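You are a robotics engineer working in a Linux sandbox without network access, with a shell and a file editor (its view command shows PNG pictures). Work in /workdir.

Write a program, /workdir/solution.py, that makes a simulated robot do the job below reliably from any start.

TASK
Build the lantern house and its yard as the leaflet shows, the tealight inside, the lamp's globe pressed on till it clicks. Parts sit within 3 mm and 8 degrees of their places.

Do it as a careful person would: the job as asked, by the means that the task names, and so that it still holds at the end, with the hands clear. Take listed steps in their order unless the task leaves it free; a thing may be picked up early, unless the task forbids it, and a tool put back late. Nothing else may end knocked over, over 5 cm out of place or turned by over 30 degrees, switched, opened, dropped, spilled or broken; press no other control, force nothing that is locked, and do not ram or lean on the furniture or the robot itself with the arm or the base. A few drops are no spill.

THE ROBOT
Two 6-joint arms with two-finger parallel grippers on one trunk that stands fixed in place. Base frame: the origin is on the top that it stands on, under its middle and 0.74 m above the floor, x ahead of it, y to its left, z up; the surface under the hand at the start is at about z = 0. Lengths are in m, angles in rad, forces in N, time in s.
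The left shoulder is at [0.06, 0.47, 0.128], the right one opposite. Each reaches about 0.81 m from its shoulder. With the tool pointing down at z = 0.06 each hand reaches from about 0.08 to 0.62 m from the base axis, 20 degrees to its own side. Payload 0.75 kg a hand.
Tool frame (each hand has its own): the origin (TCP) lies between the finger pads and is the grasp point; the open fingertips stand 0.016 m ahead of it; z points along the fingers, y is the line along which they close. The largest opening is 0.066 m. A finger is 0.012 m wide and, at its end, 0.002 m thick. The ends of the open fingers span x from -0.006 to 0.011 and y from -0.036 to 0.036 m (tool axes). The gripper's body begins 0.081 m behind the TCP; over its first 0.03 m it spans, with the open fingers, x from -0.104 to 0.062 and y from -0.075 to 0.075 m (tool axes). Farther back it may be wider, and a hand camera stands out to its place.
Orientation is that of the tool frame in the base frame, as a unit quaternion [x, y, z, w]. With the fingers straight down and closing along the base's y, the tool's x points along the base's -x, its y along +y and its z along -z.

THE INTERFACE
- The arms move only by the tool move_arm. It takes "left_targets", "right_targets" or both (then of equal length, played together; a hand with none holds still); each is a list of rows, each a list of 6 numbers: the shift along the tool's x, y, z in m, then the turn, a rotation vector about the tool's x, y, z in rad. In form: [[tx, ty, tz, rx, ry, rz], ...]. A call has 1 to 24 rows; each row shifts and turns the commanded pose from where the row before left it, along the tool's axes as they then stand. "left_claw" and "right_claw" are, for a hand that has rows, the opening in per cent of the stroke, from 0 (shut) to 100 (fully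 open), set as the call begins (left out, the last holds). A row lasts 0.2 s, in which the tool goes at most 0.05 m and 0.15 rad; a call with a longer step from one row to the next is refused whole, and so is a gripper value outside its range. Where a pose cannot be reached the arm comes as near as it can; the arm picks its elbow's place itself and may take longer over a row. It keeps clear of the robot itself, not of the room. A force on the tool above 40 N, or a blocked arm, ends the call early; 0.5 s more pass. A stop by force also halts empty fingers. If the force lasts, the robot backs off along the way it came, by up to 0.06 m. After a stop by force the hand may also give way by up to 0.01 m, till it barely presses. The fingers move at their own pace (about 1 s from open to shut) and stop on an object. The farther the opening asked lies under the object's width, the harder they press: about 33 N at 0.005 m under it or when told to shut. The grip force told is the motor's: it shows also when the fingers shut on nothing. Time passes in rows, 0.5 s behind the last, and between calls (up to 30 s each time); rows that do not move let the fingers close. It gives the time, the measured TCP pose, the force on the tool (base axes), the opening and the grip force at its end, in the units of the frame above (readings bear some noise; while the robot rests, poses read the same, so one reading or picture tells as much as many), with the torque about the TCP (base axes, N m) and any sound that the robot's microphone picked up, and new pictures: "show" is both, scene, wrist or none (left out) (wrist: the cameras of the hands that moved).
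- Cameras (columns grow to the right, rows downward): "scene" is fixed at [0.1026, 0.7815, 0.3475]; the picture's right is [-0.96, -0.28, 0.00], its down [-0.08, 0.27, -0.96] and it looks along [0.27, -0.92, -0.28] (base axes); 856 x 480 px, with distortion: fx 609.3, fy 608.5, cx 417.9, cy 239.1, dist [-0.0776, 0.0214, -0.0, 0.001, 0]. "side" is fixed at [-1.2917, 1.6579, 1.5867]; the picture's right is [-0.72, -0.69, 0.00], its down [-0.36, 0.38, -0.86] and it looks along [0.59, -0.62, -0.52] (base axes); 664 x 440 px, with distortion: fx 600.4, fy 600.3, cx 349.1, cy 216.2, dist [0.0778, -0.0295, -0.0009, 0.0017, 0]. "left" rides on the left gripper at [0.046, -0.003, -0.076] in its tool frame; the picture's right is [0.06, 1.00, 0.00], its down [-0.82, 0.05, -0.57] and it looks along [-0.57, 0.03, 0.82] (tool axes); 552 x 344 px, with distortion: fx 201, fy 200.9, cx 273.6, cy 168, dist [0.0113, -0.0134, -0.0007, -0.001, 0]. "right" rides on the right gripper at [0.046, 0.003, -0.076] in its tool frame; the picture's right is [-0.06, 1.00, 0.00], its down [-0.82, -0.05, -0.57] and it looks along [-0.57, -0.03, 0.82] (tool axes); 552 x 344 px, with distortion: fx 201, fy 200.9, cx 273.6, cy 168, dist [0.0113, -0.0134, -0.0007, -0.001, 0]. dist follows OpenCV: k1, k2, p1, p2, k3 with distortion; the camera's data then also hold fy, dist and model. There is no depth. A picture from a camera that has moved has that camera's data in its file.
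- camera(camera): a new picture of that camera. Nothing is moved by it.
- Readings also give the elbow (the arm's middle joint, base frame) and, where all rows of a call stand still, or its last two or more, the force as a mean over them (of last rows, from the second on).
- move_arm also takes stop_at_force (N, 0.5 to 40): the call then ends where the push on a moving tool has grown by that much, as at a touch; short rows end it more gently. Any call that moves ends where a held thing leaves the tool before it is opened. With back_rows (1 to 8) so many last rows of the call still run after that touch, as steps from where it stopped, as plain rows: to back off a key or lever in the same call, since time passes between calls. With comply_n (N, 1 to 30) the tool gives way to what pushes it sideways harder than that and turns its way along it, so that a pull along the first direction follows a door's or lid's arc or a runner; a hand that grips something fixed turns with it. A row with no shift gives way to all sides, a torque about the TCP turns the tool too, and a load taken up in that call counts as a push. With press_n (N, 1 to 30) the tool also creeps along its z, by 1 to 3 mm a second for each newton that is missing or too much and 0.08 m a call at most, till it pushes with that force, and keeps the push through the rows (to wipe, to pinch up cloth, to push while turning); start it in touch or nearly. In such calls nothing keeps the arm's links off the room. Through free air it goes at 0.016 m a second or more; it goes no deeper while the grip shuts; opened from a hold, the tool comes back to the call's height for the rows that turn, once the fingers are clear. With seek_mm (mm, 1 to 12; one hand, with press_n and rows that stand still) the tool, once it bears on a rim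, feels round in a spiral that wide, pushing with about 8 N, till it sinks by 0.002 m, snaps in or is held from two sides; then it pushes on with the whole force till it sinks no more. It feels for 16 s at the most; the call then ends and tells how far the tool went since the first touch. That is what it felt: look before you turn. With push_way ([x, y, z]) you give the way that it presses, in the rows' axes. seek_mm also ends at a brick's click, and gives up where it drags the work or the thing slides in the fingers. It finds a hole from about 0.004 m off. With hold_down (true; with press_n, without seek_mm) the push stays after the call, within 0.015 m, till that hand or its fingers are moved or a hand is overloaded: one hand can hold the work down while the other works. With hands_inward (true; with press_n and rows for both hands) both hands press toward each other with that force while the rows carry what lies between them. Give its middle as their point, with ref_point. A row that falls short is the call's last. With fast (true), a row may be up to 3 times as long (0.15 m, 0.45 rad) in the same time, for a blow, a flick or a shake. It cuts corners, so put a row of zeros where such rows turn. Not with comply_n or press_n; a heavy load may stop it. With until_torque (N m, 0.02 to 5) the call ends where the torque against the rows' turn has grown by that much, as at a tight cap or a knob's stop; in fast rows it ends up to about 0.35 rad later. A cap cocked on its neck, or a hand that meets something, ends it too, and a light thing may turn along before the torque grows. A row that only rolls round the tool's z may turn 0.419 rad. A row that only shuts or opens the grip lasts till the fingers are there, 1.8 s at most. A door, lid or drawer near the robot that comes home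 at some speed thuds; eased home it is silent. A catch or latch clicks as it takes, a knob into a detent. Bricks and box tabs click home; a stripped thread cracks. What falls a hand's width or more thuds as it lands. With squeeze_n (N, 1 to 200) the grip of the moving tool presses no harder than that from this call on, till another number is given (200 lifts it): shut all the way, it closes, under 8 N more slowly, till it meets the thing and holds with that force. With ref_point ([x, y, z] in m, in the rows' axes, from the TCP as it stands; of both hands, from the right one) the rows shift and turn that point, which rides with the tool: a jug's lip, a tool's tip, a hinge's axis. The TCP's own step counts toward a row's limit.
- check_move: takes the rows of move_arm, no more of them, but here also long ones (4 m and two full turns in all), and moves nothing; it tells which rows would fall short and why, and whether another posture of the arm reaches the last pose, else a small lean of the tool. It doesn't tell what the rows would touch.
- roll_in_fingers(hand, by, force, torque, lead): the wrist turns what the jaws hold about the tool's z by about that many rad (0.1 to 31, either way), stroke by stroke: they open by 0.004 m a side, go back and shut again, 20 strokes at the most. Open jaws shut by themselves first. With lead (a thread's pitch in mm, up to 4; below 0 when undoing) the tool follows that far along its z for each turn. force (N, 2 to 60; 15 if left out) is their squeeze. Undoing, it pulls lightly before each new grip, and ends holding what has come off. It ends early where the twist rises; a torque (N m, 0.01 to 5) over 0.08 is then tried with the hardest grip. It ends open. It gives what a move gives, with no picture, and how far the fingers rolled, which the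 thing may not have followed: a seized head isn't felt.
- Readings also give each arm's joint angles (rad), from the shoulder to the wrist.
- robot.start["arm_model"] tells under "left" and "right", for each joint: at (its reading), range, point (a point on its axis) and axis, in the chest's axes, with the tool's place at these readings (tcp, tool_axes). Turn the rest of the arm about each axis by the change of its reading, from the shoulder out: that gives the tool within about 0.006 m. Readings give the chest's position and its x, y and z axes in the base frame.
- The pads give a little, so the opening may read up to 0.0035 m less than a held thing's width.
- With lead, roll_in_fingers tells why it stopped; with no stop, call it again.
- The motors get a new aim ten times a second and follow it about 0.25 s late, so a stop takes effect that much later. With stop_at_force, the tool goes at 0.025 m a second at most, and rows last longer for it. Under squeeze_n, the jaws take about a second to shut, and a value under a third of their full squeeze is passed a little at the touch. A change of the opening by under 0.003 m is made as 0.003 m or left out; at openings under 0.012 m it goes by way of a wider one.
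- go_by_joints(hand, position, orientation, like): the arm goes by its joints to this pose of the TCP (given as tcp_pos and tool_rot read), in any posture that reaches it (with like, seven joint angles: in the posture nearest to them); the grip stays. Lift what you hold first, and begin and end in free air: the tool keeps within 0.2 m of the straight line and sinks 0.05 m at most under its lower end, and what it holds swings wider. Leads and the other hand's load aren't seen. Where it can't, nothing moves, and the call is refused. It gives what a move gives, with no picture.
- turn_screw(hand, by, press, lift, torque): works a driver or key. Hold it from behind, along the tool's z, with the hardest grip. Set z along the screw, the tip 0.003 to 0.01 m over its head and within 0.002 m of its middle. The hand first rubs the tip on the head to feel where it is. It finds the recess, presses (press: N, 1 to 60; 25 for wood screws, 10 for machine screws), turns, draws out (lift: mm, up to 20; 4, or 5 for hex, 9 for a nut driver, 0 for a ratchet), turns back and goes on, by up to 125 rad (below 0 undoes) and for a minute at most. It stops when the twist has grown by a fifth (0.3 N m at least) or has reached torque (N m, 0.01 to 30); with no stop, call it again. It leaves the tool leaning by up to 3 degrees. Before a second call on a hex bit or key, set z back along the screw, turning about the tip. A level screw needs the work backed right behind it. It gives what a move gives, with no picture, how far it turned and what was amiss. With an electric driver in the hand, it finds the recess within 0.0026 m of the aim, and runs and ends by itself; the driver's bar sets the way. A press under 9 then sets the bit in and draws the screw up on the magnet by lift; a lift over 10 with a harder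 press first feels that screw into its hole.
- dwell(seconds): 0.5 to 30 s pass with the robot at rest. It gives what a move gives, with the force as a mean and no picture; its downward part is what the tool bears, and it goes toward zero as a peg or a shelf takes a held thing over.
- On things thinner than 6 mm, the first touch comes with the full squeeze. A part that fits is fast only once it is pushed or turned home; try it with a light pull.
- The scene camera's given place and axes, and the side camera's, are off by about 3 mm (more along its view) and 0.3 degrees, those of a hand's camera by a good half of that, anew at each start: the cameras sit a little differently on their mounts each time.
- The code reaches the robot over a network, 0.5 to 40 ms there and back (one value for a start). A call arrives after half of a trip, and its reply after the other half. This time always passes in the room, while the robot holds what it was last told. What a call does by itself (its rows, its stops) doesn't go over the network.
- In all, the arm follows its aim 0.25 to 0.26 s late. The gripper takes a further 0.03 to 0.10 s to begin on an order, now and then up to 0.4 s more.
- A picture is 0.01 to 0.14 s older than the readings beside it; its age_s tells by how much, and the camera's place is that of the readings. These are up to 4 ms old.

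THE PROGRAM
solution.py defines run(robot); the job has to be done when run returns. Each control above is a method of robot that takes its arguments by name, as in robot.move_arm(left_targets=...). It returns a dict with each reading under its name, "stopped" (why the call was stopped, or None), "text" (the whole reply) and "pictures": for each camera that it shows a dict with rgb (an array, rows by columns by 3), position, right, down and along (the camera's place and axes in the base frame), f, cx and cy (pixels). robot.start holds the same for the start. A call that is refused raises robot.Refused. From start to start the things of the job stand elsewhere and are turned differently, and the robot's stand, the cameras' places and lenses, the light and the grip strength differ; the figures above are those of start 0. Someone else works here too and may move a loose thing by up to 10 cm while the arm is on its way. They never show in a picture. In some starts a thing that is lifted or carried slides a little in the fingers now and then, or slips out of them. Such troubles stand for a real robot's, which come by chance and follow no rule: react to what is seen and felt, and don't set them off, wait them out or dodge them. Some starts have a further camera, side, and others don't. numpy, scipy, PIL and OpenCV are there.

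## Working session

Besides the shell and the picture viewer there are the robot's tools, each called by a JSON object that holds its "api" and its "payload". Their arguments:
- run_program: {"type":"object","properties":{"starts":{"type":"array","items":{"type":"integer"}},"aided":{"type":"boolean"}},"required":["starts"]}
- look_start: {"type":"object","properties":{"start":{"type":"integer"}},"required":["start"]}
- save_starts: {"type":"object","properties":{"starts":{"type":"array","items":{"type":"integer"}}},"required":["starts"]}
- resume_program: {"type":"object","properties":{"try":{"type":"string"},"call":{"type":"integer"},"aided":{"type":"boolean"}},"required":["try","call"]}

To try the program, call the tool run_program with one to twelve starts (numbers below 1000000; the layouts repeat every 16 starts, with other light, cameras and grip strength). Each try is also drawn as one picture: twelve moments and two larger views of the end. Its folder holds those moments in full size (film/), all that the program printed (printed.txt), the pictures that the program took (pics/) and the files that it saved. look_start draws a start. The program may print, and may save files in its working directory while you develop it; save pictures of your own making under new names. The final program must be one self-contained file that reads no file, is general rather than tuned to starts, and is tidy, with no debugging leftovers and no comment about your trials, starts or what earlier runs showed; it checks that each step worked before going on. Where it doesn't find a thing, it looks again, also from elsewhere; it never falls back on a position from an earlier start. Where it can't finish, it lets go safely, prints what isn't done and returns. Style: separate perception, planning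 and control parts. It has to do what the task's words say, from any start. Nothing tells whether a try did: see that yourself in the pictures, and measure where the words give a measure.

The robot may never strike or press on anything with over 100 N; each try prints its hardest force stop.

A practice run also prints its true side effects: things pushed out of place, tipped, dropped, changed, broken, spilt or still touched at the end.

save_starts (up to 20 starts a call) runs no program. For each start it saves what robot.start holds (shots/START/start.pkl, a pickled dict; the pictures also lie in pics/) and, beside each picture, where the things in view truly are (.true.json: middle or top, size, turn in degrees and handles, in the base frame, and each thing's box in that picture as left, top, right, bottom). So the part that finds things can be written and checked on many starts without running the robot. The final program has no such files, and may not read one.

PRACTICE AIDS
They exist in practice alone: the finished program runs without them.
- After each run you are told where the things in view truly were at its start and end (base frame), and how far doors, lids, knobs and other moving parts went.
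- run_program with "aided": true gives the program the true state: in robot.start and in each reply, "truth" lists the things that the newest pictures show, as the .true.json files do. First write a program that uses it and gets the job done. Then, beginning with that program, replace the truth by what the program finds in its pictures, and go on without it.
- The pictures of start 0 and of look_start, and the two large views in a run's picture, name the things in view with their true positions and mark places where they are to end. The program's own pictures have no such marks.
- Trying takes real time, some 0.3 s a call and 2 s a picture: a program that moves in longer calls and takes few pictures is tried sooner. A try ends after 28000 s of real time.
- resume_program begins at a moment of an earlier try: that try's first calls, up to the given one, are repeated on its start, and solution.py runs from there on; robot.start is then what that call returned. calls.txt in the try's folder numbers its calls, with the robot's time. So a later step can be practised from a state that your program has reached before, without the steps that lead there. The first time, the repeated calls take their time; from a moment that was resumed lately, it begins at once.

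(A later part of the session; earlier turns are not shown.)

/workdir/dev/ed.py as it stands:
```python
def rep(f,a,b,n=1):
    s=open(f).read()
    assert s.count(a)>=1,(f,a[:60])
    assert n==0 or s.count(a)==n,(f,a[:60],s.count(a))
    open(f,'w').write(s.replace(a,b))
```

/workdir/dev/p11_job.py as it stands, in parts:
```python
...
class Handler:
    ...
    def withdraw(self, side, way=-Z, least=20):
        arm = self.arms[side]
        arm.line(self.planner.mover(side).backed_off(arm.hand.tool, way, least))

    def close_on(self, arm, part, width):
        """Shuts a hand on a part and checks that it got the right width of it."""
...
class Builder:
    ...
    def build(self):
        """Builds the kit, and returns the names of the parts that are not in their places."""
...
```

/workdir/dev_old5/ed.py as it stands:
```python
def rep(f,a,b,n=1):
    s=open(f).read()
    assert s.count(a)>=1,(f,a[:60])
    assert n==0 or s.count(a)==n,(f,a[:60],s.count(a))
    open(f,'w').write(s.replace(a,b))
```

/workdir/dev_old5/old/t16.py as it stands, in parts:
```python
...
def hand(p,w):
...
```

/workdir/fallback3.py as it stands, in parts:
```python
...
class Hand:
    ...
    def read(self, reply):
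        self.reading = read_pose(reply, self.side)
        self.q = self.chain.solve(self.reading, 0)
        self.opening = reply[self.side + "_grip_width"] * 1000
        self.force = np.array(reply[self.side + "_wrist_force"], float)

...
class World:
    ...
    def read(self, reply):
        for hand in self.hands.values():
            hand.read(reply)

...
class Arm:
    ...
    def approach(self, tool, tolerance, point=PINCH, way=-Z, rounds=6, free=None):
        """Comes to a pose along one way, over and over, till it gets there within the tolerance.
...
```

```bash
cd /workdir; for f in p8_grips p9_control p10_scout p11_job; do echo "== $f"; diff dev_old5/$f.py dev/$f.py; done
```

```text
== p8_grips
18a19
>     `waist` is the height of a second narrow place on its way down.
21c22
<     def __init__(self, kind, spots, rise, caught, shorts=(0,), lean=0, spare=4.5, step=7.5, deeper=0.0, tilts=()):
---
>     def __init__(self, kind, spots, rise, caught, shorts=(0,), lean=0, spare=4.5, step=7.5, deeper=0.0, tilts=(), waist=None):
22a24
>         self.waist = waist or rise
48,55c50,59
<     def halfway(self, part):
<         """Whether a part is well on its way into its place, but not yet guided by it."""
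<         off = part.offset()
<         return self.caught <= off[2] < self.rise - 14 and np.hypot(*off[:2]) < 10
< 
<     def entry(self, goal, short, tip=0):
<         """The part's poses on its way down to where it is let go. It may tip one way (1) or the other (-1)."""
<         path, height = [goal @ shift(z=self.rise + 2.5)], self.rise - 4.0
---
>     def gate(self, part):
>         """The height of the narrow place that a part has to pass next."""
>         return self.waist if part.offset()[2] < self.waist + HOVER + 5 else self.rise
> 
>     def entry(self, goal, short, gate, tip=0):
>         """The part's poses on its way through a narrow place, down to over the next or to where it is let go.
> 
>         It may tip one way (1) or the other (-1).
>         """
>         path, height = [goal @ shift(z=gate + 2.5)], gate - 4.0
63c67
<         last = short or -1.0
---
>         last = self.waist + HOVER if gate > self.waist else short or -1.0
95c99
<           + edge_spots((6, 52), (30, 42), (52, 30)), 74, 32, (0, 8, 16, 23)),
---
>           + edge_spots((6, 52), (30, 42), (52, 30)), 74, 30, (0, 8, 16, 23), waist=37),
181c185
<         mover = Mover(part.hand, self.planner.room([part]), part.hand.opening)
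---
>         mover, grips = Mover(part.hand, self.planner.room([part]), part.hand.opening), GRIPS[part.kind]
187,188c191,193
<         tipped = max((GRIPS[part.kind].entry(goal, short, tip) for tip in (1, -1)), key=merit)
<         return tipped if merit(tipped) > 0 else GRIPS[part.kind].entry(goal, short)
---
>         straight, *tipped = (grips.entry(goal, short, grips.gate(part), tip) for tip in (0, 1, -1))
>         best = max(tipped, key=merit)
>         return best if merit(best) > 0 else straight
== p9_control
116c116
<     def approach(self, tool, tolerance, point=PINCH, way=-Z, rounds=6):
---
>     def approach(self, tool, tolerance, point=PINCH, way=-Z, rounds=6, free=None):
119a120
>         Given the force that is read in `free` air, the tool stays short of the pose rather than press on something.
129a131,132
>             if free is not None:
>                 miss += way * np.clip(((free - self.hand.force) @ way - 3) / 2, 0, 4)
== p10_scout
== p11_job
10d9
< PECKS = ((0, 0), (2.5, 0), (-2.5, 0), (0, 2.5), (0, -2.5), (5, 0), (-5, 0))
59c58
<         arm.approach(tool, 0.8, way=way)
---
>         arm.approach(tool, 0.8, way=way, free=arm.hand.force)
156,166d154
<     def peck(self, part, place):
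<         """Lifts a part that is stuck halfway a little and sets it down here and there; tells whether it went on."""
<         arm, level = self.arms_for(part)[0], place @ shift(z=part.beyond(place)[2])
<         for x, y in PECKS:
<             for height in (3.5, -6):
<                 arm.line(level @ shift(x, y, height) @ inverse(part.in_hand), 10)
<                 note('peck', x, y, height, part.beyond(level))  #dbg
<             if part.beyond(level)[2] < -3:
<                 return True
<         return False
< 
169,170c157
<         arm, grips = self.arms_for(part)[0], GRIPS[part.kind]
<         stuck = min(3.0, 0.55 * (grips.rise - short))
---
>         arm, stuck = self.arms_for(part)[0], min(3.0, 0.55 * (GRIPS[part.kind].rise - short))
173,179c160,162
<             lag = part.beyond(place)
<             note('lower', place[2, 3], lag)  #dbg
<             if lag[2] >= stuck:
<                 if not (self.peck(part, place) if grips.halfway(part) else self.wiggle(part, place, stuck)):
<                     return
<             elif grips.halfway(part):
<                 arm.bias[:2] -= 0.5 * lag[:2]
---
>             note('lower', place[2, 3], part.beyond(place))  #dbg
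>             if part.beyond(place)[2] >= stuck and not self.wiggle(part, place, stuck):
>                 return
195,202c178,182
<             if grips.halfway(part):
<                 path = [place for place in grips.entry(goal, short) if place[2, 3] < part.pose[2, 3] - 3]
<             else:
<                 goal, short = self.setting(part, goal[None]) or (None, None)
<                 if goal is None:
<                     raise Trouble(f"the {part.name} has slid too far in the fingers")
<                 first, *path = self.transfers.entry(part, goal, short)
<                 arm.approach(first @ inverse(part.in_hand), 0.4, apply(part.in_hand, part.kind.foot), rounds=8)
---
>             goal, short = self.setting(part, goal[None]) or (None, None)
>             if goal is None:
>                 raise Trouble(f"the {part.name} has slid too far in the fingers")
>             first, *path = self.transfers.entry(part, goal, short)
>             arm.approach(first @ inverse(part.in_hand), 0.4, apply(part.in_hand, part.kind.foot), rounds=8)
209,210c189,190
<             if not grips.halfway(part):
<                 arm.line(raised(goal, grips.rise + HOVER) @ inverse(part.in_hand))
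---
>             if part.offset()[2] < grips.gate(part) + HOVER - 4:
>                 arm.line(goal @ shift(z=grips.gate(part) + HOVER) @ inverse(part.in_hand))
321,328c301,313
<         """Puts in what is missing; tells whether the hands are free to go on."""
<         for part in parts:
<             checkpoint(self, part.name) if not self.done(part) else None  #dbg
<             for tries in (7,) if part.kind.flat else (3, 4):
<                 if not self.done(part) and all(map(self.done, part.after)) and not self.persist(tries, self.install, part):
<                     self.persist(2, self.handler.recover)
<                     if part.hand and not self.persist(3, self.handler.put_down, part):
<                         return False
---
>         """Puts in what is missing, always the leaflet's earliest part first; tells whether the hands are free to go on."""
>         turns = {part: [7] if part.kind.flat else [3, 4] for part in parts}
>         for _ in range(3 * len(parts)):
>             part = next((p for p in parts if turns[p] and not self.done(p) and all(map(self.done, p.after))), None)
>             if part is None:
>                 break
>             checkpoint(self, part.name)  #dbg
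>             if not self.persist(turns[part][0], self.install, part):
>                 if all(map(self.done, part.after)):
>                     del turns[part][0]
>                 self.persist(2, self.handler.recover)
>                 if part.hand and not self.persist(3, self.handler.put_down, part):
>                     return False
```

```bash
cd /workdir; cp -r dev dev_old6; cat dev_old5/p11_job.py
```

```text
from p10_scout import *
#--
# =====================================================================================
# Control: the job
# =====================================================================================

ALLOWED_HEIGHT = 2.0
WIGGLE = np.array([(0.5, 1, 0), (-0.5, -1, 0), (-1, 0.5, 0), (1, -0.5, 0)])
DITHER = ((0, 0), (0, 0), (0.3, 0.3), (-0.3, -0.3), (-0.5, 0.5), (0.5, -0.5))
PECKS = ((0, 0), (2.5, 0), (-2.5, 0), (0, 2.5), (0, -2.5), (5, 0), (-5, 0))


class Handler:
    """The single acts with a part: taking it up, passing it on, setting it in and pressing it home."""

    def __init__(self, world, planner, crew, scout):
        self.world, self.planner, self.crew, self.scout = world, planner, crew, scout
        self.arms, self.transfers = crew.arms, Transfers(world, planner)

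    def arms_for(self, part):
        """The arm that holds a part, and the other one."""
        return self.arms[part.hand.side], self.arms[opposite(part.hand.side)]

    def withdraw(self, side, way=-Z, least=20):
        arm = self.arms[side]
        arm.line(self.planner.mover(side).backed_off(arm.hand.tool, way, least))

    def close_on(self, arm, part, width):
        """Shuts a hand on a part and checks that it got the right width of it."""
        before = arm.hand.opening
        arm.grip(0)
        note('closed', part.name, arm.hand.opening, width)  #dbg
        if abs(arm.hand.opening + 0.8 - width) > 1.5 + 0.03 * width:
            arm.grip(before)
            raise Trouble(f"the fingers missed the {part.name}")
        part.in_hand, part.hand, part.width = inverse(arm.hand.tool) @ part.pose, arm.hand, width

    def take(self, part):
        plan = self.transfers.first_grip(part)
        if plan is None:
            part.measured = False
            raise Trouble(f"no grip on the {part.name} is in reach")
        (side, index), grips = plan, GRIPS[part.kind]
        arm, grip, width = self.arms[side], grips.tools[index], grips.widths[index]
        part.tried.append(part.place @ grip)
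        way = descent(part.place @ grip)
        for opening in (FULL_OPENING, grips.opening(width)):
            mover = self.planner.mover(side, opening)
            hover = arm.hand.solve(mover.backed_off(part.place @ grip, way, 35))
            if mover.off_base(hover) > -5:
                break
        self.crew.go(side, hover, opening)
        before = part.place
        self.scout.check(part, [arm.look()], NUDGED)
        tool = part.kind.nearest(part.place, before) @ grip
        arm.grip(self.transfers.widest_opening(side, part, tool, width))
        part.measured = False
        arm.approach(pose(-14 * way) @ tool, 1.5, way=way)
        arm.approach(tool, 0.8, way=way)
        self.close_on(arm, part, width)
        self.withdraw(side, least=25)

    def hand_over(self, part, plan):
        (_, index, postures), grips = plan, GRIPS[part.kind]
        (giver, taker), grip, width = self.arms_for(part), grips.tools[index], grips.widths[index]
        for own, other in postures[:4]:
            self.crew.go(giver.side, own)
            if taker.go(other, FULL_OPENING):
                break
        else:
            raise Trouble(f"no clear way for the {taker.side} hand to take over the {part.name}")
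        before, given = part.pose, part.width
        self.scout.refit_held(part, [giver.look(), taker.look()])
        taker.line(part.kind.nearest(part.pose, before) @ grip @ shift(z=-45), opening=grips.opening(width + 8))
        self.scout.refit_held(part, [giver.look(), taker.look()])
        tool = part.kind.nearest(part.pose, before) @ grip
        try:
            taker.approach(tool @ shift(z=-25), 1.5, way=tool[:3, 2])
            taker.approach(tool, 1.0, way=tool[:3, 2])
            self.close_on(taker, part, width)
            giver.grip(grips.opening(given + 4))
        finally:
            free = self.arms_for(part)[1]
            free.line(free.hand.tool @ shift(z=-60))

    def find_hole(self, part):
        """Shows the globe in the fingers to the other hand's camera, to see which way its hole points.

        A hole that shows from no side is taken to lie under a finger.
        """
        (arm, helper), in_hand = self.arms_for(part), part.in_hand
        for way in (-in_hand[:3, 2], Z, unit(Z + 3 * X), unit(Z - 3 * X)):
            postures = self.transfers.showing(part, way)
            if postures is not None:
                self.crew.go(arm.side, postures[0])
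                if helper.go(postures[1]) and self.scout.refit_hole(part, helper.look()):
                    return
        part.in_hand = pose(in_hand[:3, 3]) @ UPRIGHT

    def setting(self, part, goals=None):
        """The pose and the height of letting go that suit the present grip best, or None."""
        goals, grips = part.goal @ part.kind.turns if goals is None else goals, GRIPS[part.kind]
        for leeway in grips.leeways:
            trials = (goals[:, None] @ leeway).reshape(-1, 4, 4)
            costs = self.transfers.setting(part.hand.side, part, trials, inverse(part.in_hand)[None], np.array([part.width]), -0.06, 0, 0.12)
            short, variant, _ = np.unravel_index(costs.argmin(), costs.shape)
            if np.isfinite(costs.min()):
                return trials[variant], grips.shorts[short]
        return None

    def bring(self, part):
        """Gets a part into a hand that can set it in, passing it on or putting it down as needed, and tells how."""
        for _ in range(5):
            if not part.hand:
                self.scout.locate(part)
                self.take(part)
            if part.kind is GLOBE and self.setting(part):
                self.find_hole(part)
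            setting = self.setting(part)
            if setting:
                return setting
            plans = (self.transfers.next_grip(part.hand.side, part, inverse(part.in_hand), part.width, hops) for hops in (1, 2))
            plan = next(filter(None, plans), None)
            if plan:
                self.hand_over(part, plan)
            else:
                self.put_down(part)
        raise Trouble(f"no grip was found with which the {part.name} can be set in")

    def watch(self, part, postures):
        """Brings the free hand's camera to where it sees what the holding hand's cannot."""
        tool = part.hand.tool
        own = unit(apply(tool, part.hand.calibration.mount[:3, 3]) - part.middle)

        def cost(ways, distances):
            facing = np.abs(ways @ tool[:3, 1])
            slant = 1.5 * (1 - facing) if part.kind.flat else np.abs(ways @ own) + np.abs(facing - 0.5)
            return distances / 150 + slant + np.abs(ways[:, 2] - 0.5)

        view = self.crew.observe(opposite(part.hand.side), [apply(part.pose, part.kind.foot + 3 * Z), part.middle], cost,
                                 100 + 0.5 * part.kind.radius, postures)
        if view is None:
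            raise Trouble(f"no view of the {part.name}")
        return view

    def wiggle(self, part, place, stuck):
        """Shakes a part that stands on the rim of its place, and tells whether it went in."""
        arm, tool = self.arms_for(part)[0], place @ inverse(part.in_hand)
        for size in (0.7, 1.3):
            arm.wiggle(tool, size * WIGGLE @ place[:3, :3].T)
            note('wiggled', part.beyond(place))  #dbg
            if part.beyond(place)[2] < stuck:
                return True
        return False

    def peck(self, part, place):
        """Lifts a part that is stuck halfway a little and sets it down here and there; tells whether it went on."""
        arm, level = self.arms_for(part)[0], place @ shift(z=part.beyond(place)[2])
        for x, y in PECKS:
            for height in (3.5, -6):
                arm.line(level @ shift(x, y, height) @ inverse(part.in_hand), 10)
                note('peck', x, y, height, part.beyond(level))  #dbg
            if part.beyond(level)[2] < -3:
                return True
        return False

    def lower(self, part, path, short):
        """Leads a held part down a path into its place, as far as it goes with a light push."""
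        arm, grips = self.arms_for(part)[0], GRIPS[part.kind]
        stuck = min(3.0, 0.55 * (grips.rise - short))
        for place in path:
            arm.line(place @ inverse(part.in_hand), 10)
            lag = part.beyond(place)
            note('lower', place[2, 3], lag)  #dbg
            if lag[2] >= stuck:
                if not (self.peck(part, place) if grips.halfway(part) else self.wiggle(part, place, stuck)):
                    return
            elif grips.halfway(part):
                arm.bias[:2] -= 0.5 * lag[:2]

    def set_in(self, part):
        goal, short = self.bring(part)
        (arm, helper), grips = self.arms_for(part), GRIPS[part.kind]
        hover = raised(goal, grips.rise + HOVER) @ inverse(part.in_hand)
        self.crew.go(arm.side, arm.hand.solve(self.planner.mover(arm.side).backed_off(hover, -Z, 0)))
        arm.line(hover)
        views = [arm.look(), self.watch(part, [arm.hand.solve(raised(goal, short) @ inverse(part.in_hand))])]
        self.scout.refit_held(part, views)
        if part.kind is GLOBE:
            arm.clicks = helper.clicks = 0
        for dither in DITHER[:3 if part.kind is GLOBE else None]:
            if part.seat:
                self.scout.check(part.seat, views, LEANING, 0.7)
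            goal = part.kind.nearest(part.goal, part.pose) @ shift(*dither)
            if grips.halfway(part):
                path = [place for place in grips.entry(goal, short) if place[2, 3] < part.pose[2, 3] - 3]
            else:
                goal, short = self.setting(part, goal[None]) or (None, None)
                if goal is None:
                    raise Trouble(f"the {part.name} has slid too far in the fingers")
                first, *path = self.transfers.entry(part, goal, short)
                arm.approach(first @ inverse(part.in_hand), 0.4, apply(part.in_hand, part.kind.foot), rounds=8)
            self.lower(part, path, short)
            views = [arm.look(), helper.look()]
            self.scout.refit_held(part, views)
            note('set', part.name, short, vec(part.offset()))  #dbg
            if grips.holds(part):
                break
            if not grips.halfway(part):
                arm.line(raised(goal, grips.rise + HOVER) @ inverse(part.in_hand))
                views = [arm.look(), helper.look()]
                self.scout.refit_held(part, views)
        else:
            raise Trouble(f"the {part.name} did not go in")
        part.place, part.hand, part.placed, part.doubted_at = part.kind.nearest(part.goal, goal), None, True, None
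        arm.grip(grips.opening(part.width))
        self.withdraw(arm.side, descent(arm.hand.tool), 25 + short)
        self.scout.check(part, [arm.look(), helper.look()], SEATED)
        part.measured = True
        note('RESULT', part.name, part.error())  #dbg

    def press(self, part):
        """Presses a part down with the fingertips: lightly, or harder and harder till the globe clicks."""
        opening, forces = (7.0, (6, 10, 14, 18, 22, 26)) if part.kind is GLOBE else (0.0, (4, 7))
        tips = np.array([turn(Z, a) @ turn(Y, 180 + b) @ shift(-PINCH[0], 0, -FINGERTIP)
                         for a in range(0, 360, 15) for b in (0, -15, 15, -30, 30)])

        def top():
            return pose(apply(part.place, (0, 0, 9.9 if part.kind is GLOBE else part.kind.top)))

        rated = {side: self.transfers.rate(side, part, top() @ tips, np.full(len(tips), opening), 20) + 30 * (1 + tips[:, 2, 2])
                 for side in SIDES}
        side = min(SIDES, key=lambda side: rated[side].min())
        if not np.isfinite(rated[side].min()):
            raise Trouble(f"the {part.name} cannot be pressed down")
        arm, tip = self.arms[side], tips[rated[side].argmin()]
        self.crew.go(side, arm.hand.solve(raised(top() @ tip, 20)), opening)
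        self.scout.check(part, [arm.look()], SEATED)
        arm.approach(raised(top() @ tip, 3), 0.6)
        arm.line(raised(top() @ tip, -1.5))
        for force in forces:
            if not (part.kind is GLOBE and self.crew.heard_click()):
                arm.push(-force * Z)
                note('press', force, arm.miss(top() @ tip))  #dbg
        self.withdraw(side)
        self.scout.check(part, self.scout.close_views(part), SEATED)
        note('RESULT', part.name, part.error())  #dbg

    def put_down(self, part):
        """Lets go of a held part just over a free place."""
        arm = self.arms_for(part)[0]
        tool = self.transfers.resting(part)
        self.crew.go(arm.side, arm.hand.solve(raised(tool, 30)))
        arm.approach(raised(tool, 1), 1.5)
        part.lose(part.pose)
        arm.grip(GRIPS[part.kind].opening(part.width + 4))
        self.withdraw(arm.side, descent(arm.hand.tool), 25)

    def recover(self):
        """Takes note of what has left the fingers, and gets the hands clear."""
        for part in self.world.parts:
            if part.hand and not part.hand.holds(part):
                away, below = min(((np.hypot(*part.beyond(place)[:2]), place) for place in (part.place, part.goal)), key=lambda o: o[0])
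                part.lose(below if away < 50 else None)
        tight = [side for side in SIDES if self.planner.mover(side, alone=True).clearance(self.arms[side].hand.q[None])[0] < 12]
        for side in tight:
            if opposite(side) not in tight:
                self.crew.parked(opposite(side))
            self.withdraw(side)
        self.crew.home()


class Builder:
    """Goes through the leaflet, and goes back to what has not worked out."""

    def __init__(self, robot):
        self.world = World(robot.start)
        for side in SIDES:
            self.world.view(side, robot.start["pictures"][side])
        self.planner = Planner(self.world)
        self.crew = Crew(robot, self.world, self.planner)
        self.scout = Scout(self.world, self.planner, self.crew)
        self.handler = Handler(self.world, self.planner, self.crew, self.scout)

    def persist(self, tries, step, *arguments):
        """Tries a step till it works, and tells whether it did."""
        for count in range(tries):
            try:
                if count:
                    self.handler.recover()
                step(*arguments)
                return True
            except (Trouble, ArithmeticError, LookupError, ValueError) as trouble:
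                print(f"Setback: {trouble}.")
                note('TROUBLE', trouble, '' if isinstance(trouble, Trouble) else __import__('traceback').format_exc()); checkpoint(self, 'trouble')  #dbg
        return False

    def done(self, part):
        """Whether a part is known to be in its place and all the way down."""
        if not (part.placed and part.measured):
            return False
        return self.crew.heard_click() if part.kind is GLOBE else part.error()[1] < ALLOWED_HEIGHT

    def install(self, part):
        for other in (*part.after, part):
            if not (other.hand or other.measured):
                self.scout.locate(other)
                other.placed = GRIPS[other.kind].holds(other)
            if not (other is part or other.placed):
                raise Trouble(f"the {other.name} has left its place")
        if not part.placed:
            self.handler.set_in(part)
        for _ in range(2):
            if not self.done(part):
                self.handler.press(part)
        if not self.done(part):
            part.placed = False
            raise Trouble(f"the {part.name} is not all the way down")

    def work_through(self, parts):
        """Puts in what is missing; tells whether the hands are free to go on."""
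        for part in parts:
            checkpoint(self, part.name) if not self.done(part) else None  #dbg
            for tries in (7,) if part.kind.flat else (3, 4):
                if not self.done(part) and all(map(self.done, part.after)) and not self.persist(tries, self.install, part):
                    self.persist(2, self.handler.recover)
                    if part.hand and not self.persist(3, self.handler.put_down, part):
                        return False
        return True

    def build(self):
        """Builds the kit, and returns the names of the parts that are not in their places."""
        self.persist(3, self.crew.home)
        self.persist(3, self.scout.survey)
        for _ in range(3):
            if not self.work_through(self.world.parts):
                break
            self.persist(2, self.scout.inspect)
            if all(map(self.done, self.world.parts)):
                break
        for side in SIDES:
            self.persist(2, self.crew.park, side)
        return [part.name for part in self.world.parts if not self.done(part)]


def run(robot):
    robot = Logged(robot)  #dbg
    missing = Builder(robot).build()
    print("Not done: " + ", ".join(missing) + "." if missing else "The lantern house and its yard are built.")
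```

```bash
cd /workdir; cat nt.sh; grep -n "checkpoint\|Trouble\|trouble" runs/040_start194/printed.txt | head -60
```

```text
#!/bin/bash
# nt.sh run from to [pattern to drop]
awk -v a=${2:-0} -v b=${3:-99999} '{n=substr($1,2,length($1)-2)+0; if(n>=a&&n<=b) print}' /workdir/runs/$1*/notes.txt | sed 's/np.float64//g; s/array//g; s/ sd \[.*//; s/\(\.[0-9][0-9]\)[0-9]\+/\1/g; s/  */ /g' | grep -vE "${4:-zzzz}" | cut -c1-200
```

```bash
cd /workdir; ls runs/040_start194 | head; grep -n "TROUBLE\|RESULT\|CHECK" runs/040_start194/notes.txt | cut -c1-160 | head -70
```

```text
c0023.pkl
c0121.pkl
c0160.pkl
c0195.pkl
c0231.pkl
c0265.pkl
c0291.pkl
c0318.pkl
c0345.pkl
c0384.pkl
141:[121] RESULT tealight [0.42 0.2  0.6 ]
177:[160] RESULT wall 1 [0.8  0.14 0.5 ]
209:[195] RESULT wall 2 [0.25 0.03 0.79]
242:[231] RESULT wall 3 [1.05 0.06 2.  ]
275:[265] RESULT wall 4 [0.51 0.48 1.02]
299:[291] RESULT tabbed fir half 1 [0.37 0.15 0.75]
324:[318] RESULT tabbed fir half 2 [0.26 0.16 0.54]
349:[345] RESULT tabbed fir half 3 [0.06 0.04 1.34]
391:[384] TROUBLE the pointed fir half 1 has slid too far in the fingers 
408:[407] TROUBLE the tabbed fir half 1 does not seem to be where it was 
415:[414] TROUBLE the tabbed fir half 1 has left its place 
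417:[414] TROUBLE the tabbed fir half 1 has left its place 
419:[414] TROUBLE the tabbed fir half 1 has left its place 
421:[414] TROUBLE the tabbed fir half 1 has left its place 
423:[414] TROUBLE the tabbed fir half 1 has left its place 
429:[421] TROUBLE no grip on the tabbed fir half 1 is in reach 
437:[426] TROUBLE no grip on the tabbed fir half 1 is in reach 
445:[430] TROUBLE no grip on the tabbed fir half 1 is in reach 
453:[434] TROUBLE no grip on the tabbed fir half 1 is in reach 
461:[438] TROUBLE no grip on the tabbed fir half 1 is in reach 
469:[442] TROUBLE no grip on the tabbed fir half 1 is in reach 
477:[446] TROUBLE no grip on the tabbed fir half 1 is in reach 
533:[496] RESULT pointed fir half 2 [0.18 0.31 0.09]
570:[531] RESULT pointed fir half 3 [0.43 0.01 0.43]
595:[558] RESULT fence 1 [0.18 0.09 0.38]
621:[586] RESULT fence 2 [0.15 0.02 0.38]
644:[611] RESULT fence 3 [0.2  0.09 0.43]
670:[638] RESULT lamp post [0.34 0.06 0.2 ]
683:[648] TROUBLE the right arm was stopped: out of reach 
729:[694] RESULT globe [0.55 1.32 0.12]
742:[710] RESULT globe [0.22 0.51 0.05]
782:[744] RESULT roof [0.75 0.02 0.69]
818:[776] RESULT chimney [0.47 0.54 0.09]
844:[787] TROUBLE no grip on the tabbed fir half 1 is in reach 
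852:[791] TROUBLE no grip on the tabbed fir half 1 is in reach 
860:[795] TROUBLE no grip on the tabbed fir half 1 is in reach 
868:[799] TROUBLE no grip on the tabbed fir half 1 is in reach 
876:[803] TROUBLE no grip on the tabbed fir half 1 is in reach 
884:[807] TROUBLE no grip on the tabbed fir half 1 is in reach 
892:[811] TROUBLE no grip on the tabbed fir half 1 is in reach 
919:[821] TROUBLE no grip on the tabbed fir half 1 is in reach 
927:[825] TROUBLE no grip on the tabbed fir half 1 is in reach 
935:[829] TROUBLE no grip on the tabbed fir half 1 is in reach 
943:[833] TROUBLE no grip on the tabbed fir half 1 is in reach 
951:[837] TROUBLE no grip on the tabbed fir half 1 is in reach 
959:[841] TROUBLE no grip on the tabbed fir half 1 is in reach 
967:[845] TROUBLE no grip on the tabbed fir half 1 is in reach 
```

```bash
cd /workdir; ./nt.sh 040_start194 346 415 'zzz' | head -70; echo; for r in runs/040_start*; do echo $r; grep "TROUBLE" $r/notes.txt | head -3 | cut -c1-120; done
```

```text
[348] view 85 right m 0.95 n 215 [0.0, 0.0, 0.0, 0.0, 0.0, 0.0]
[348] fit pointed fir half 1 m 0.98 n 108 [1.62, 0.3, 0.0, 0.23, 1.33, 0.02]
[350] miss [ 0.66 -1.45 -1.37]
[351] miss [-0.14 0.06 0.37]
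[352] miss [0.54 0.12 0. ]
[353] closed pointed fir half 1 3.20 4
[357] view 86 right m 0.93 n 198 [-0.31, 0.03, 69.0, 0.0, 0.0, -0.05]
[359] view 87 left m 0.88 n 223 [-0.16, 0.2, 97.0, 0.0, 0.0, -0.0]
[359] fit pointed fir half 1 m 0.88 n 290 [-1.98, -0.14, -0.38, -0.36, -1.77, -0.07]
[359] fit tabbed fir half 1 m 0.91 n 61 [0.1, 0.02, 0.02, 0.04, -1.05, -0.48]
[360] miss [ 0.57 -0.81 -4.68]
[361] miss [-0.29 -0.24 -1.11]
[362] miss [-0.3 -0.47 1.92]
[363] miss [-0.25 0.11 -1.01]
[364] lower 94.86 [-1.01 0.78 -0.67]
[365] lower 87.86 [-0.67 1.13 2.17]
[366] lower 80.87 [-0.8 0.77 1.57]
[367] lower 73.87 [-1.31 0.54 0.04]
[368] view 88 right m 0.68 n 184 [-0.31, -0.01, 65.0, 0.0, 0.0, 0.05]
[369] view 89 left m 0.94 n 204 [-0.14, 0.17, 103.0, 0.0, 0.0, 0.03]
[369] fit pointed fir half 1 m 0.72 n 162 [-0.25, 0.08, -0.49, 0.58, 0.3, -1.16]
[369] set pointed fir half 1 23 [0.9, 0.01, 49.03, 0.97, 0.43, -0.9]
[369] fit tabbed fir half 1 m 0.48 n 14 [0.01, -0.28, 0.02, 0.64, 0.04, 0.62]
[370] miss [ 0.22 -0.39 0.57]
[371] miss [ 0.05 -0.09 -1.67]
[372] miss [-0.47 0.22 0.3 ]
[373] miss [-0.05 -0.45 0.23]
[374] lower 57.87 [-0.11 -0.73 0.87]
[375] lower 52.87 [1.2 0.22 5.67]
[377] wiggled [-0.68 0.07 6.06]
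[379] wiggled [-1.82 0.54 7.77]
[380] view 90 right m 0.62 n 206 [-0.34, -0.0, 95.0, 0.0, 0.0, 0.22]
[381] view 91 left m 0.86 n 193 [-0.21, 0.31, 84.0, 0.0, 0.0, -0.03]
[381] fit pointed fir half 1 m 0.83 n 166 [0.77, -0.02, 0.02, -0.31, 0.03, 0.77]
[381] set pointed fir half 1 23 [1.9, -0.54, 35.74, -0.69, 0.02, 0.81]
[383] view 92 right m 0.69 n 173 [-0.58, -0.01, 70.0, 0.0, 0.0, 0.15]
[384] view 93 left m 0.92 n 211 [-0.16, 0.23, 108.0, 0.0, 0.0, 0.02]
[384] fit pointed fir half 1 m 0.77 n 154 [0.58, 0.16, 0.16, -0.5, 0.85, 0.49]
[384] fit tabbed fir half 1 m 0.90 n 60 [0.01, 1.38, -0.01, -3.24, -0.02, -2.19]
[384] TROUBLE the pointed fir half 1 has slid too far in the fingers 
[384] ===== trouble 1394s
[390] view 94 right m 0.77 n 157 [0.03, 0.0, 28.0, 0.0, 0.0, -0.01]
[391] view 95 left m 0.86 n 464 [-0.11, 0.04, 298.0, 0.0, 0.0, -0.03]
[391] fit pointed fir half 1 m 0.84 n 104 [-0.8, -0.05, 0.75, 0.22, -0.48, 0.39]
[393] view 96 right m 0.79 n 166 [0.03, 0.01, 29.0, 0.0, 0.0, -0.01]
[394] view 97 left m 0.89 n 431 [-0.13, 0.02, 324.0, 0.0, 0.0, -0.01]
[394] fit pointed fir half 1 m 0.98 n 117 [-0.09, -0.07, -0.13, -0.0, -0.25, 0.06]
[395] miss [ 0.96 -0.76 -2.19]
[396] miss [ 0.38 0.38 -3.16]
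[397] miss [ 0.82 -0.93 1.48]
[398] miss [-0.12 0.7 -1.07]
[399] closed pointed fir half 1 2.70 4
[405] view 98 left m 0.70 n 186 [-0.06, 0.07, 109.0, 0.0, 0.0, -0.02]
[407] view 99 right m 0.69 n 254 [-0.13, -0.04, 147.0, 0.0, 0.0, 0.03]
[407] fit pointed fir half 1 m 0.93 n 399 [0.82, 0.81, -0.63, 0.24, -0.14, -0.43]
[407] fit tabbed fir half 1 m 0.15 n 57 [0.41, -0.66, -0.1, 0.66, -0.82, -0.98]
[407] TROUBLE the tabbed fir half 1 does not seem to be where it was 
[407] ===== trouble 1488s
[412] view 100 right m 0.74 n 340 [-0.03, 0.02, 183.0, 0.0, 0.0, -0.05]
[414] view 101 right m 0.89 n 398 [0.05, 0.06, 290.0, 0.0, 0.0, 0.04]
[414] fit tabbed fir half 1 m 0.55 n 145 [-4.36, 1.15, -0.59, -2.37, -8.37, -1.37]
[414] fit tabbed fir half 1 m 0.25 n 92 [0.24, 0.15, 0.88, 0.26, 1.62, 3.68]
[414] find tabbed fir half 1 ((0.74), 0.55, 145, ([103.47, 118.76, 17.15]), ([ 0.56, 0.78, -0.26]))
[414] TROUBLE the tabbed fir half 1 has left its place 
[414] ===== trouble 1517s
[414] TROUBLE the tabbed fir half 1 has left its place 
[414] ===== trouble 1517s
[414] TROUBLE the tabbed fir half 1 has left its place 
[414] ===== trouble 1517s
[414] TROUBLE the tabbed fir half 1 has left its place 

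runs/040_start192
[217] TROUBLE the wall 4 does not seem to be where it was 
[367] TROUBLE the pointed fir half 1 has slid too far in the fingers 
runs/040_start193
runs/040_start194
[384] TROUBLE the pointed fir half 1 has slid too far in the fingers 
[407] TROUBLE the tabbed fir half 1 does not seem to be where it was 
[414] TROUBLE the tabbed fir half 1 has left its place 
runs/040_start195
runs/040_start197
[378] TROUBLE the pointed fir half 2 does not seem to be where it was 
[425] TROUBLE the tabbed fir half 2 does not seem to be where it was 
[463] TROUBLE the tabbed fir half 2 was not found 
runs/040_start198
[401] TROUBLE the tabbed fir half 2 does not seem to be where it was 
[414] TROUBLE the tabbed fir half 2 has left its place 
[414] TROUBLE the tabbed fir half 2 has left its place 
runs/040_start200
[477] TROUBLE the tabbed fir half 2 does not seem to be where it was 
[486] TROUBLE the tabbed fir half 2 has left its place 
[486] TROUBLE the tabbed fir half 2 has left its place 
runs/040_start202
[344] TROUBLE the pointed fir half 1 does not seem to be where it was 
[350] TROUBLE no grip on the pointed fir half 1 is in reach 
[354] TROUBLE no grip on the pointed fir half 1 is in reach 
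runs/040_start204
[29] TROUBLE the tealight does not seem to be where it was 
[465] TROUBLE the tabbed fir half 3 does not seem to be where it was 
[472] TROUBLE the tabbed fir half 3 has left its place 
runs/040_start205
[340] TROUBLE the tabbed fir half 1 does not seem to be where it was 
[347] TROUBLE the tabbed fir half 1 has left its place 
[347] TROUBLE the tabbed fir half 1 has left its place 
runs/040_start206
[420] TROUBLE the pointed fir half 3 does not seem to be where it was 
[447] TROUBLE the tabbed fir half 3 does not seem to be where it was 
[481] TROUBLE the tabbed fir half 3 was not found 
runs/040_start207
[415] TROUBLE the tabbed fir half 2 does not seem to be where it was 
[449] TROUBLE the tabbed fir half 2 was not found 
[480] TROUBLE the tabbed fir half 2 was not found 
```

```bash
cd /workdir; ./nt.sh 040_start198 360 401 'view|home' | head -50; echo; ./nt.sh 040_start205 300 340 'view|home' | head -50; echo;  ./nt.sh 040_start207 375 415 'view|home' | head -50
```

```text
[360] fit pointed fir half 1 m 0.93 n 159 [0.28, -0.03, -0.13, 0.17, 0.55, -0.62]
[360] RESULT pointed fir half 1 [0.09 0.2 0.54]
[360] ===== pointed fir half 2 1256s
[360] plan pointed fir half 2 right 2.98 direct 2.98 [ 0. 0. 62.] [-0.13 0. -0.99]
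[363] fit pointed fir half 2 m 0.97 n 72 [0.17, 0.46, 0.04, 0.42, 0.27, 0.19]
[365] miss [ 0.12 1.43 -0.2 ]
[366] miss [-0.07 1.74 -0.39]
[367] miss [ 0.46 -0.11 -0.37]
[368] closed pointed fir half 2 3.30 4
[374] fit pointed fir half 2 m 0.92 n 259 [0.28, 0.12, -0.28, -0.71, -0.24, -1.03]
[374] fit tabbed fir half 2 m 0.78 n 91 [-0.03, -0.03, -0.04, -0.09, -0.14, 0.05]
[375] miss [ 2.41 0.05 -5.19]
[376] miss [-0.57 1.36 -0.1 ]
[377] miss [-0.06 0.38 2.2 ]
[378] miss [-0.07 0.92 0.09]
[379] miss [-0.28 0.19 1.3 ]
[380] lower 94.74 [ 0.53 -0.55 2.19]
[381] lower 87.74 [ 0.72 -1.12 0.11]
[382] lower 80.74 [ 0.84 -1.32 1.62]
[383] lower 73.74 [ 0.15 -1.68 -0.38]
[385] fit pointed fir half 2 m 0.95 n 188 [-0.16, -0.39, -0.0, 0.35, 0.15, 0.38]
[385] set pointed fir half 2 23 [-0.41, 2.0, 48.6, 0.96, 0.25, 0.23]
[385] fit tabbed fir half 2 m 0.76 n 56 [-0.08, -0.06, 0.14, 0.06, 0.24, -0.04]
[386] miss [ 0.14 -1.44 0.43]
[387] miss [1.32 0.49 0.15]
[388] miss [0.05 0.91 0.33]
[389] miss [-1.77 0.11 0.73]
[390] miss [2.6 3.04 8.82]
[391] miss [3.73 2.6 8.04]
[392] miss [1.22 0.19 7.66]
[393] miss [-3.4 -2.29 -5.75]
[394] lower 57.88 [-0.09 -0.8 0.13]
[395] lower 52.88 [-0.36 -2.24 1.04]
[396] lower 47.88 [ 2.86 -1.62 2.79]
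[398] fit pointed fir half 2 m 0.68 n 114 [0.1, -0.26, 1.1, 0.15, -13.59, -0.55]
[398] set pointed fir half 2 23 [11.63, 1.69, 28.88, -0.0, -12.23, -0.71]
[401] fit pointed fir half 2 m 0.80 n 171 [-0.03, 0.35, -0.23, -0.11, -0.43, 0.14]
[401] fit tabbed fir half 2 m 0.20 n 11 [-0.03, 0.32, -0.01, -0.51, -0.51, 3.31]
[401] TROUBLE the tabbed fir half 2 does not seem to be where it was 
[401] ===== trouble 1432s

[300] miss [ 0.52 0.74 -2.42]
[301] miss [ 0.03 -0.17 -0.2 ]
[302] closed pointed fir half 1 3.10 4
[308] fit pointed fir half 1 m 0.85 n 301 [-2.5, 0.87, -0.63, -0.15, -1.04, -0.57]
[308] fit tabbed fir half 1 m 0.81 n 64 [0.01, -0.03, -0.09, -0.17, 0.68, -0.11]
[309] miss [ 0.27 1.22 -4.21]
[310] miss [-0.66 -0.99 -5.58]
[311] miss [-0.24 0.05 2.14]
[312] miss [-0.18 -0.26 -0.41]
[313] lower 94.91 [-0.28 0.66 6.67]
[315] wiggled [-0.8 -0.41 0.65]
[316] lower 87.91 [-1.11 -0.11 1.98]
[317] lower 80.92 [-0.64 0.43 4.58]
[319] wiggled [-1.24 -0.06 0.38]
[320] lower 73.92 [-1.07 0.24 5.52]
[322] wiggled [-2.03 -0.62 0.49]
[324] fit pointed fir half 1 m 0.86 n 213 [0.83, -0.19, -0.27, -0.12, 0.41, 0.81]
[324] set pointed fir half 1 23 [1.82, 0.6, 49.89, 0.19, 0.0, 0.59]
[324] fit tabbed fir half 1 m 0.63 n 34 [0.22, 0.04, -0.05, -0.6, 0.07, -0.32]
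[325] miss [-0.7 -0.35 0.18]
[326] miss [ 0.3 -0.82 -0.9 ]
[327] miss [0.06 0.8 1.22]
[328] miss [-0.14 0.65 -1.1 ]
[329] miss [ 0.63 -0.73 -0.18]
[330] miss [1.44 0.2 2.46]
[331] miss [ 0.84 -0.3 0.04]
[332] miss [ 2.47 -0.27 6.26]
[333] lower 57.92 [-1.46 0.05 -3.6 ]
[334] lower 52.92 [-2.3 0.18 -3.53]
[335] lower 47.92 [-2.99 0.46 -4.63]
[337] fit pointed fir half 1 m 0.84 n 161 [-0.94, -0.0, -0.35, 0.05, 8.76, -0.36]
[337] set pointed fir half 1 23 [-5.59, -0.38, 19.87, 0.4, 8.2, 0.3]
[340] fit pointed fir half 1 m 0.80 n 203 [0.02, 0.07, 0.55, 0.13, 0.07, 0.47]
[340] fit tabbed fir half 1 m 0.27 n 14 [-0.06, -1.04, -0.02, 1.54, -0.09, -1.83]
[340] TROUBLE the tabbed fir half 1 does not seem to be where it was 
[340] ===== trouble 1216s

[375] fit pointed fir half 1 m 0.75 n 164 [1.61, -0.28, 0.0, -1.06, -1.26, -3.73]
[375] RESULT pointed fir half 1 [1.16 0.19 2.07]
[375] ===== pointed fir half 2 1387s
[375] plan pointed fir half 2 right 2.89 direct 2.89 [ 0. 0. 62.] [-0.13 0. -0.99]
[379] fit pointed fir half 2 m 0.86 n 67 [0.66, -0.42, -0.03, -0.42, -0.65, 1.15]
[381] miss [ 4.3 0.16 -1.48]
[382] miss [-0.31 -0.74 0.42]
[383] miss [-1.8 -0.68 0.15]
[384] miss [ 0.24 0.68 -0.71]
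[385] closed pointed fir half 2 3.30 4
[391] fit pointed fir half 2 m 0.98 n 387 [0.08, 0.65, -2.46, 0.57, 0.76, -0.45]
[391] fit tabbed fir half 2 m 0.78 n 115 [-0.22, -0.31, 0.25, 1.16, -0.43, 0.32]
[392] miss [ 3.29 -0.1 -2.85]
[393] miss [ 0.23 0.2 -0.75]
[394] lower 95.22 [-0.24 0.22 -1.85]
[395] lower 88.22 [-0.47 0.74 -1.97]
[396] lower 81.22 [-1.29 0.59 -1.58]
[397] lower 74.22 [-1.17 1. -1.46]
[399] fit pointed fir half 2 m 0.89 n 247 [0.01, -0.76, 0.02, 0.05, -0.15, -0.11]
[399] set pointed fir half 2 23 [1.39, -1.21, 47.25, 0.44, -0.52, 0.32]
[399] fit tabbed fir half 2 m 0.81 n 128 [-0.1, -0.75, 0.66, 0.51, 0.09, 0.62]
[400] miss [-0.8 -0.62 0.07]
[401] miss [ 1.51 -0.75 -1.53]
[402] miss [0.4 0.67 0.37]
[403] miss [-0.14 -0.24 -1.65]
[404] miss [-1.21 0.79 0.06]
[405] miss [0. 0.03 0.47]
[406] lower 58.87 [-0.49 0.1 1.07]
[407] lower 53.87 [2.84 0.94 5.17]
[408] wiggled [1.01 0.07 6.03]
[410] wiggled [1.77 0.79 8.76]
[412] fit pointed fir half 2 m 0.87 n 218 [-0.35, 0.62, -0.0, -1.58, 0.19, 3.17]
[412] set pointed fir half 2 23 [-2.37, -2.09, 36.94, -1.91, 0.66, 3.43]
[415] fit pointed fir half 2 m 0.85 n 243 [0.53, 0.18, 0.27, 0.11, 0.22, -1.1]
[415] fit tabbed fir half 2 m 0.34 n 59 [-0.46, 0.58, 0.11, -0.94, -3.07, 1.2]
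[415] TROUBLE the tabbed fir half 2 does not seem to be where it was 
[415] ===== trouble 1543s
```

```bash
cd /workdir/dev; cp ../dev_old5/p8_grips.py ../dev_old5/p11_job.py .; python3 - <<'E'
from ed import rep
rep('p11_job.py',"arm.approach(tool, 0.8, way=way)\n        self.close_on(arm, part, width)\n        self.withdraw(side, least=25)","arm.approach(tool, 0.8, way=way, free=arm.hand.force)\n        self.close_on(arm, part, width)\n        self.withdraw(side, least=25)")
old=open('../dev_old5/p11_job.py').read(); new=open('../dev_old6/p11_job.py').read()
def cut(s): 
    a=s.index('    def work_through'); b=s.index('    def build(self)'); return s[a:b]
rep('p11_job.py',cut(old),cut(new))
E
diff ../dev_old5/p11_job.py p11_job.py; sed -n 1,110p p8_grips.py
```

```text
59c59
<         arm.approach(tool, 0.8, way=way)
---
>         arm.approach(tool, 0.8, way=way, free=arm.hand.force)
321,328c321,333
<         """Puts in what is missing; tells whether the hands are free to go on."""
<         for part in parts:
<             checkpoint(self, part.name) if not self.done(part) else None  #dbg
<             for tries in (7,) if part.kind.flat else (3, 4):
<                 if not self.done(part) and all(map(self.done, part.after)) and not self.persist(tries, self.install, part):
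<                     self.persist(2, self.handler.recover)
<                     if part.hand and not self.persist(3, self.handler.put_down, part):
<                         return False
---
>         """Puts in what is missing, always the leaflet's earliest part first; tells whether the hands are free to go on."""
>         turns = {part: [7] if part.kind.flat else [3, 4] for part in parts}
>         for _ in range(3 * len(parts)):
>             part = next((p for p in parts if turns[p] and not self.done(p) and all(map(self.done, p.after))), None)
>             if part is None:
>                 break
>             checkpoint(self, part.name)  #dbg
>             if not self.persist(turns[part][0], self.install, part):
>                 if all(map(self.done, part.after)):
>                     del turns[part][0]
>                 self.persist(2, self.handler.recover)
>                 if part.hand and not self.persist(3, self.handler.put_down, part):
>                     return False
from p7_planning import *
#--
# =====================================================================================
# Planning: grips, and the way of a part from hand to hand to its place
# =====================================================================================

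PINCH = np.array([3.5, 0.0, 11.5])
HOVER, HANDOVER_COST, REGRASP_COST = 12.0, 5.0, 25.0


class Grips:
    """The ways to hold a kind of part: the tool's poses in its frame, the widths there, and what each costs.

    A spot is a point between the fingertips, the line along which they close, the width and a cost.
    `rise` is how far the part goes down into its place, `caught` from how far above that its place guides
    it, `shorts` at which heights it may be let go, `lean` by how many degrees it is tipped to get one edge
    in first, and `spare` the least room left beside each open finger. With `deeper`, the fingers had best
    reach so much farther past the spot. `tilts` are the degrees by which it may go in askew, if need be.
    """

    def __init__(self, kind, spots, rise, caught, shorts=(0,), lean=0, spare=4.5, step=7.5, deeper=0.0, tilts=()):
        self.kind, self.rise, self.caught, self.shorts, self.lean, self.spare = kind, rise, caught, shorts, lean, spare
        self.leeways = [EYE[None]] + [np.array([turn(Z, way) @ turn(X, tilt) @ turn(Z, spin - way)
                                                for way in range(0, 360, 45) for spin in (0, -5, 5)]) for tilt in tilts]
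        rolls = np.array([turn(Y, a) @ turn(Z, flip) @ pose(-PINCH) for a in np.arange(0, 360, step) for flip in (0, 180)])
        tools, widths, costs = [], [], []
        for (point, closing, width, cost), depth in product(spots, {0.0, deeper}):
            ahead = unit(closing[2] * closing - Z) if abs(closing[2]) < 0.9 else Y
            around = pose(point, np.c_[np.cross(closing, ahead), closing, ahead]) @ rolls @ shift(z=depth)
            x, y, z = placed_points(np.linalg.inv(around), kind.points).transpose(2, 0, 1)
            share = (FINGERTIP - z) / 62.4
            beside = (share > 0) & (x > -1.5 - 22.3 * share) & (x < 8.6 + 12.9 * share)
            fits = ~(beside & (np.abs(y) > width / 2 + 6.17 * share + 0.4)).any(1) & (z.min(1) > -62)
            for variant in kind.turns:
                tools.append(variant @ around[fits])
                widths.append(np.full(fits.sum(), width))
                costs.append(cost + 1.5 * (deeper - depth) + np.maximum(0, -10 - z.min(1))[fits] / 80)
        self.tools, self.widths, self.costs = map(np.concatenate, (tools, widths, costs))

    def opening(self, width):
        return np.minimum(width + 2 * self.spare, FULL_OPENING)

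    def holds(self, part):
        """Whether a part is so far into its place that this guides it."""
        off = part.offset()
        return abs(off[2]) < self.caught and np.hypot(*off[:2]) < 4.5 and np.linalg.norm(off[3:]) < np.radians(20)

    def halfway(self, part):
        """Whether a part is well on its way into its place, but not yet guided by it."""
        off = part.offset()
        return self.caught <= off[2] < self.rise - 14 and np.hypot(*off[:2]) < 10

    def entry(self, goal, short, tip=0):
        """The part's poses on its way down to where it is let go. It may tip one way (1) or the other (-1)."""
        path, height = [goal @ shift(z=self.rise + 2.5)], self.rise - 4.0
        if self.lean and tip:
            side = tip * goal[:3, 0]
            edge = goal[:3, 3] + side * self.kind.box[1, 0]
            tipped = pose(edge) @ turn(np.cross(Z, side), self.lean) @ pose(-edge) @ goal
            path = [pose(out * side + (self.rise + up) * Z) @ tipped for out, up in ((-1.2, 2.5), (-1.2, -3.3), (1, -3.3))]
            path.append(pose(0.6 * side + (self.rise - 5.5) * Z) @ goal)
            height = self.rise - 11.0
        last = short or -1.0
        steps = np.linspace(max(height, last), last, 1 + int(max(0, np.ceil((height - last) / 8))))
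        return path + [goal @ shift(z=z) for z in steps]


def face_spots(thickness, *places):
    return [((x, 0, z), Y, thickness, cost) for x, z, cost in places]


def edge_spots(*places):
    """From side to side across a flat part that lies on its face; the first place is the best."""
    return [((0, 3, z), X, width, 12 if k else 4) for k, (z, width) in enumerate(places)]


def end_spots(height, *places):
    """Likewise from foot to top."""
    return [((x, 3, height / 2), Z, height, cost) for x, cost in places]


def wall_grips(kind):
    half = kind.box[1, 0]
    spots = face_spots(5, (0, 52, 0), (0, 56, 0.3), (8, 52, 0.3), (14, 54, 0.8), (half - 11, 32, 2), (half - 11, 12, 2), (0, 12, 2))
    spots += end_spots(WALL_HEIGHT, (0, 12), (half - 8, 13), (8 - half, 13))
    spots += edge_spots(*((z, 2 * half) for z in (32, 8, 56))) if 2 * half < FULL_OPENING else []
    return Grips(kind, spots, WALL_HEIGHT, 46, (0, 8, 16, 28), lean=7)


GRIPS = {grips.kind: grips for grips in (
    wall_grips(DOOR_WALL), wall_grips(BACK_WALL), wall_grips(SHORT_WALL),
    Grips(TABBED_FIR, face_spots(4, (0, 39, 0), (0, 28, 0), (8, 49, 0.8), (7, 68, 1.5), (0, 8, 3))
          + edge_spots((17, 52), (7, 16), (41, 42), (63, 30)), SLOT_DEPTH + 1, 7),
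    Grips(POINTED_FIR, face_spots(4, (9, 56, 0.3), (10, 36, 0.3), (0, 62, 0.2), (13, 12, 1.5))
          + edge_spots((6, 52), (30, 42), (52, 30)), 74, 32, (0, 8, 16, 23)),
    Grips(FENCE, face_spots(4, (0, 30.5, 0), (10.5, 30.5, 1), (0, 7, 3), (17, 15, 3))
          + edge_spots((25, 48), (4, 30)) + end_spots(42, (0, 12), (10.5, 13), (-10.5, 13)), SLOT_DEPTH, 6),
    Grips(LAMP, [((0, 0, z), Y, 8.2, cost) for z, cost in ((38, 0), (60, 0.5))] + [((0, 0, 15), Y, 15, 1)], SLOT_DEPTH, 6, spare=6, step=15),
    Grips(TEALIGHT, [((0, 0, z), Y, 37, cost) for z, cost in ((12, 0), (14, 2), (16, 4))], 4.8, 3.6, (0, 2),
          step=3.75, tilts=(2, 4, 7)),
    Grips(GLOBE, [((0, 0, 0), turn(X, a)[:3, 1], 21, a / 12) for a in (0, 20, 40)], 8.3, 5.5, (3,), spare=5, step=15, deeper=2.3),
    Grips(CHIMNEY, [((0, 0, 13), Y, 16, 0)], 12.8, 8, spare=5, step=15),
    Grips(ROOF, [((x, 0, 45.7), Y, 13, abs(x) / 8) for x in (0, -10, 10)], 7, 3.5),
)}


def raised(poses, height):
    return shift(z=height) @ poses
```

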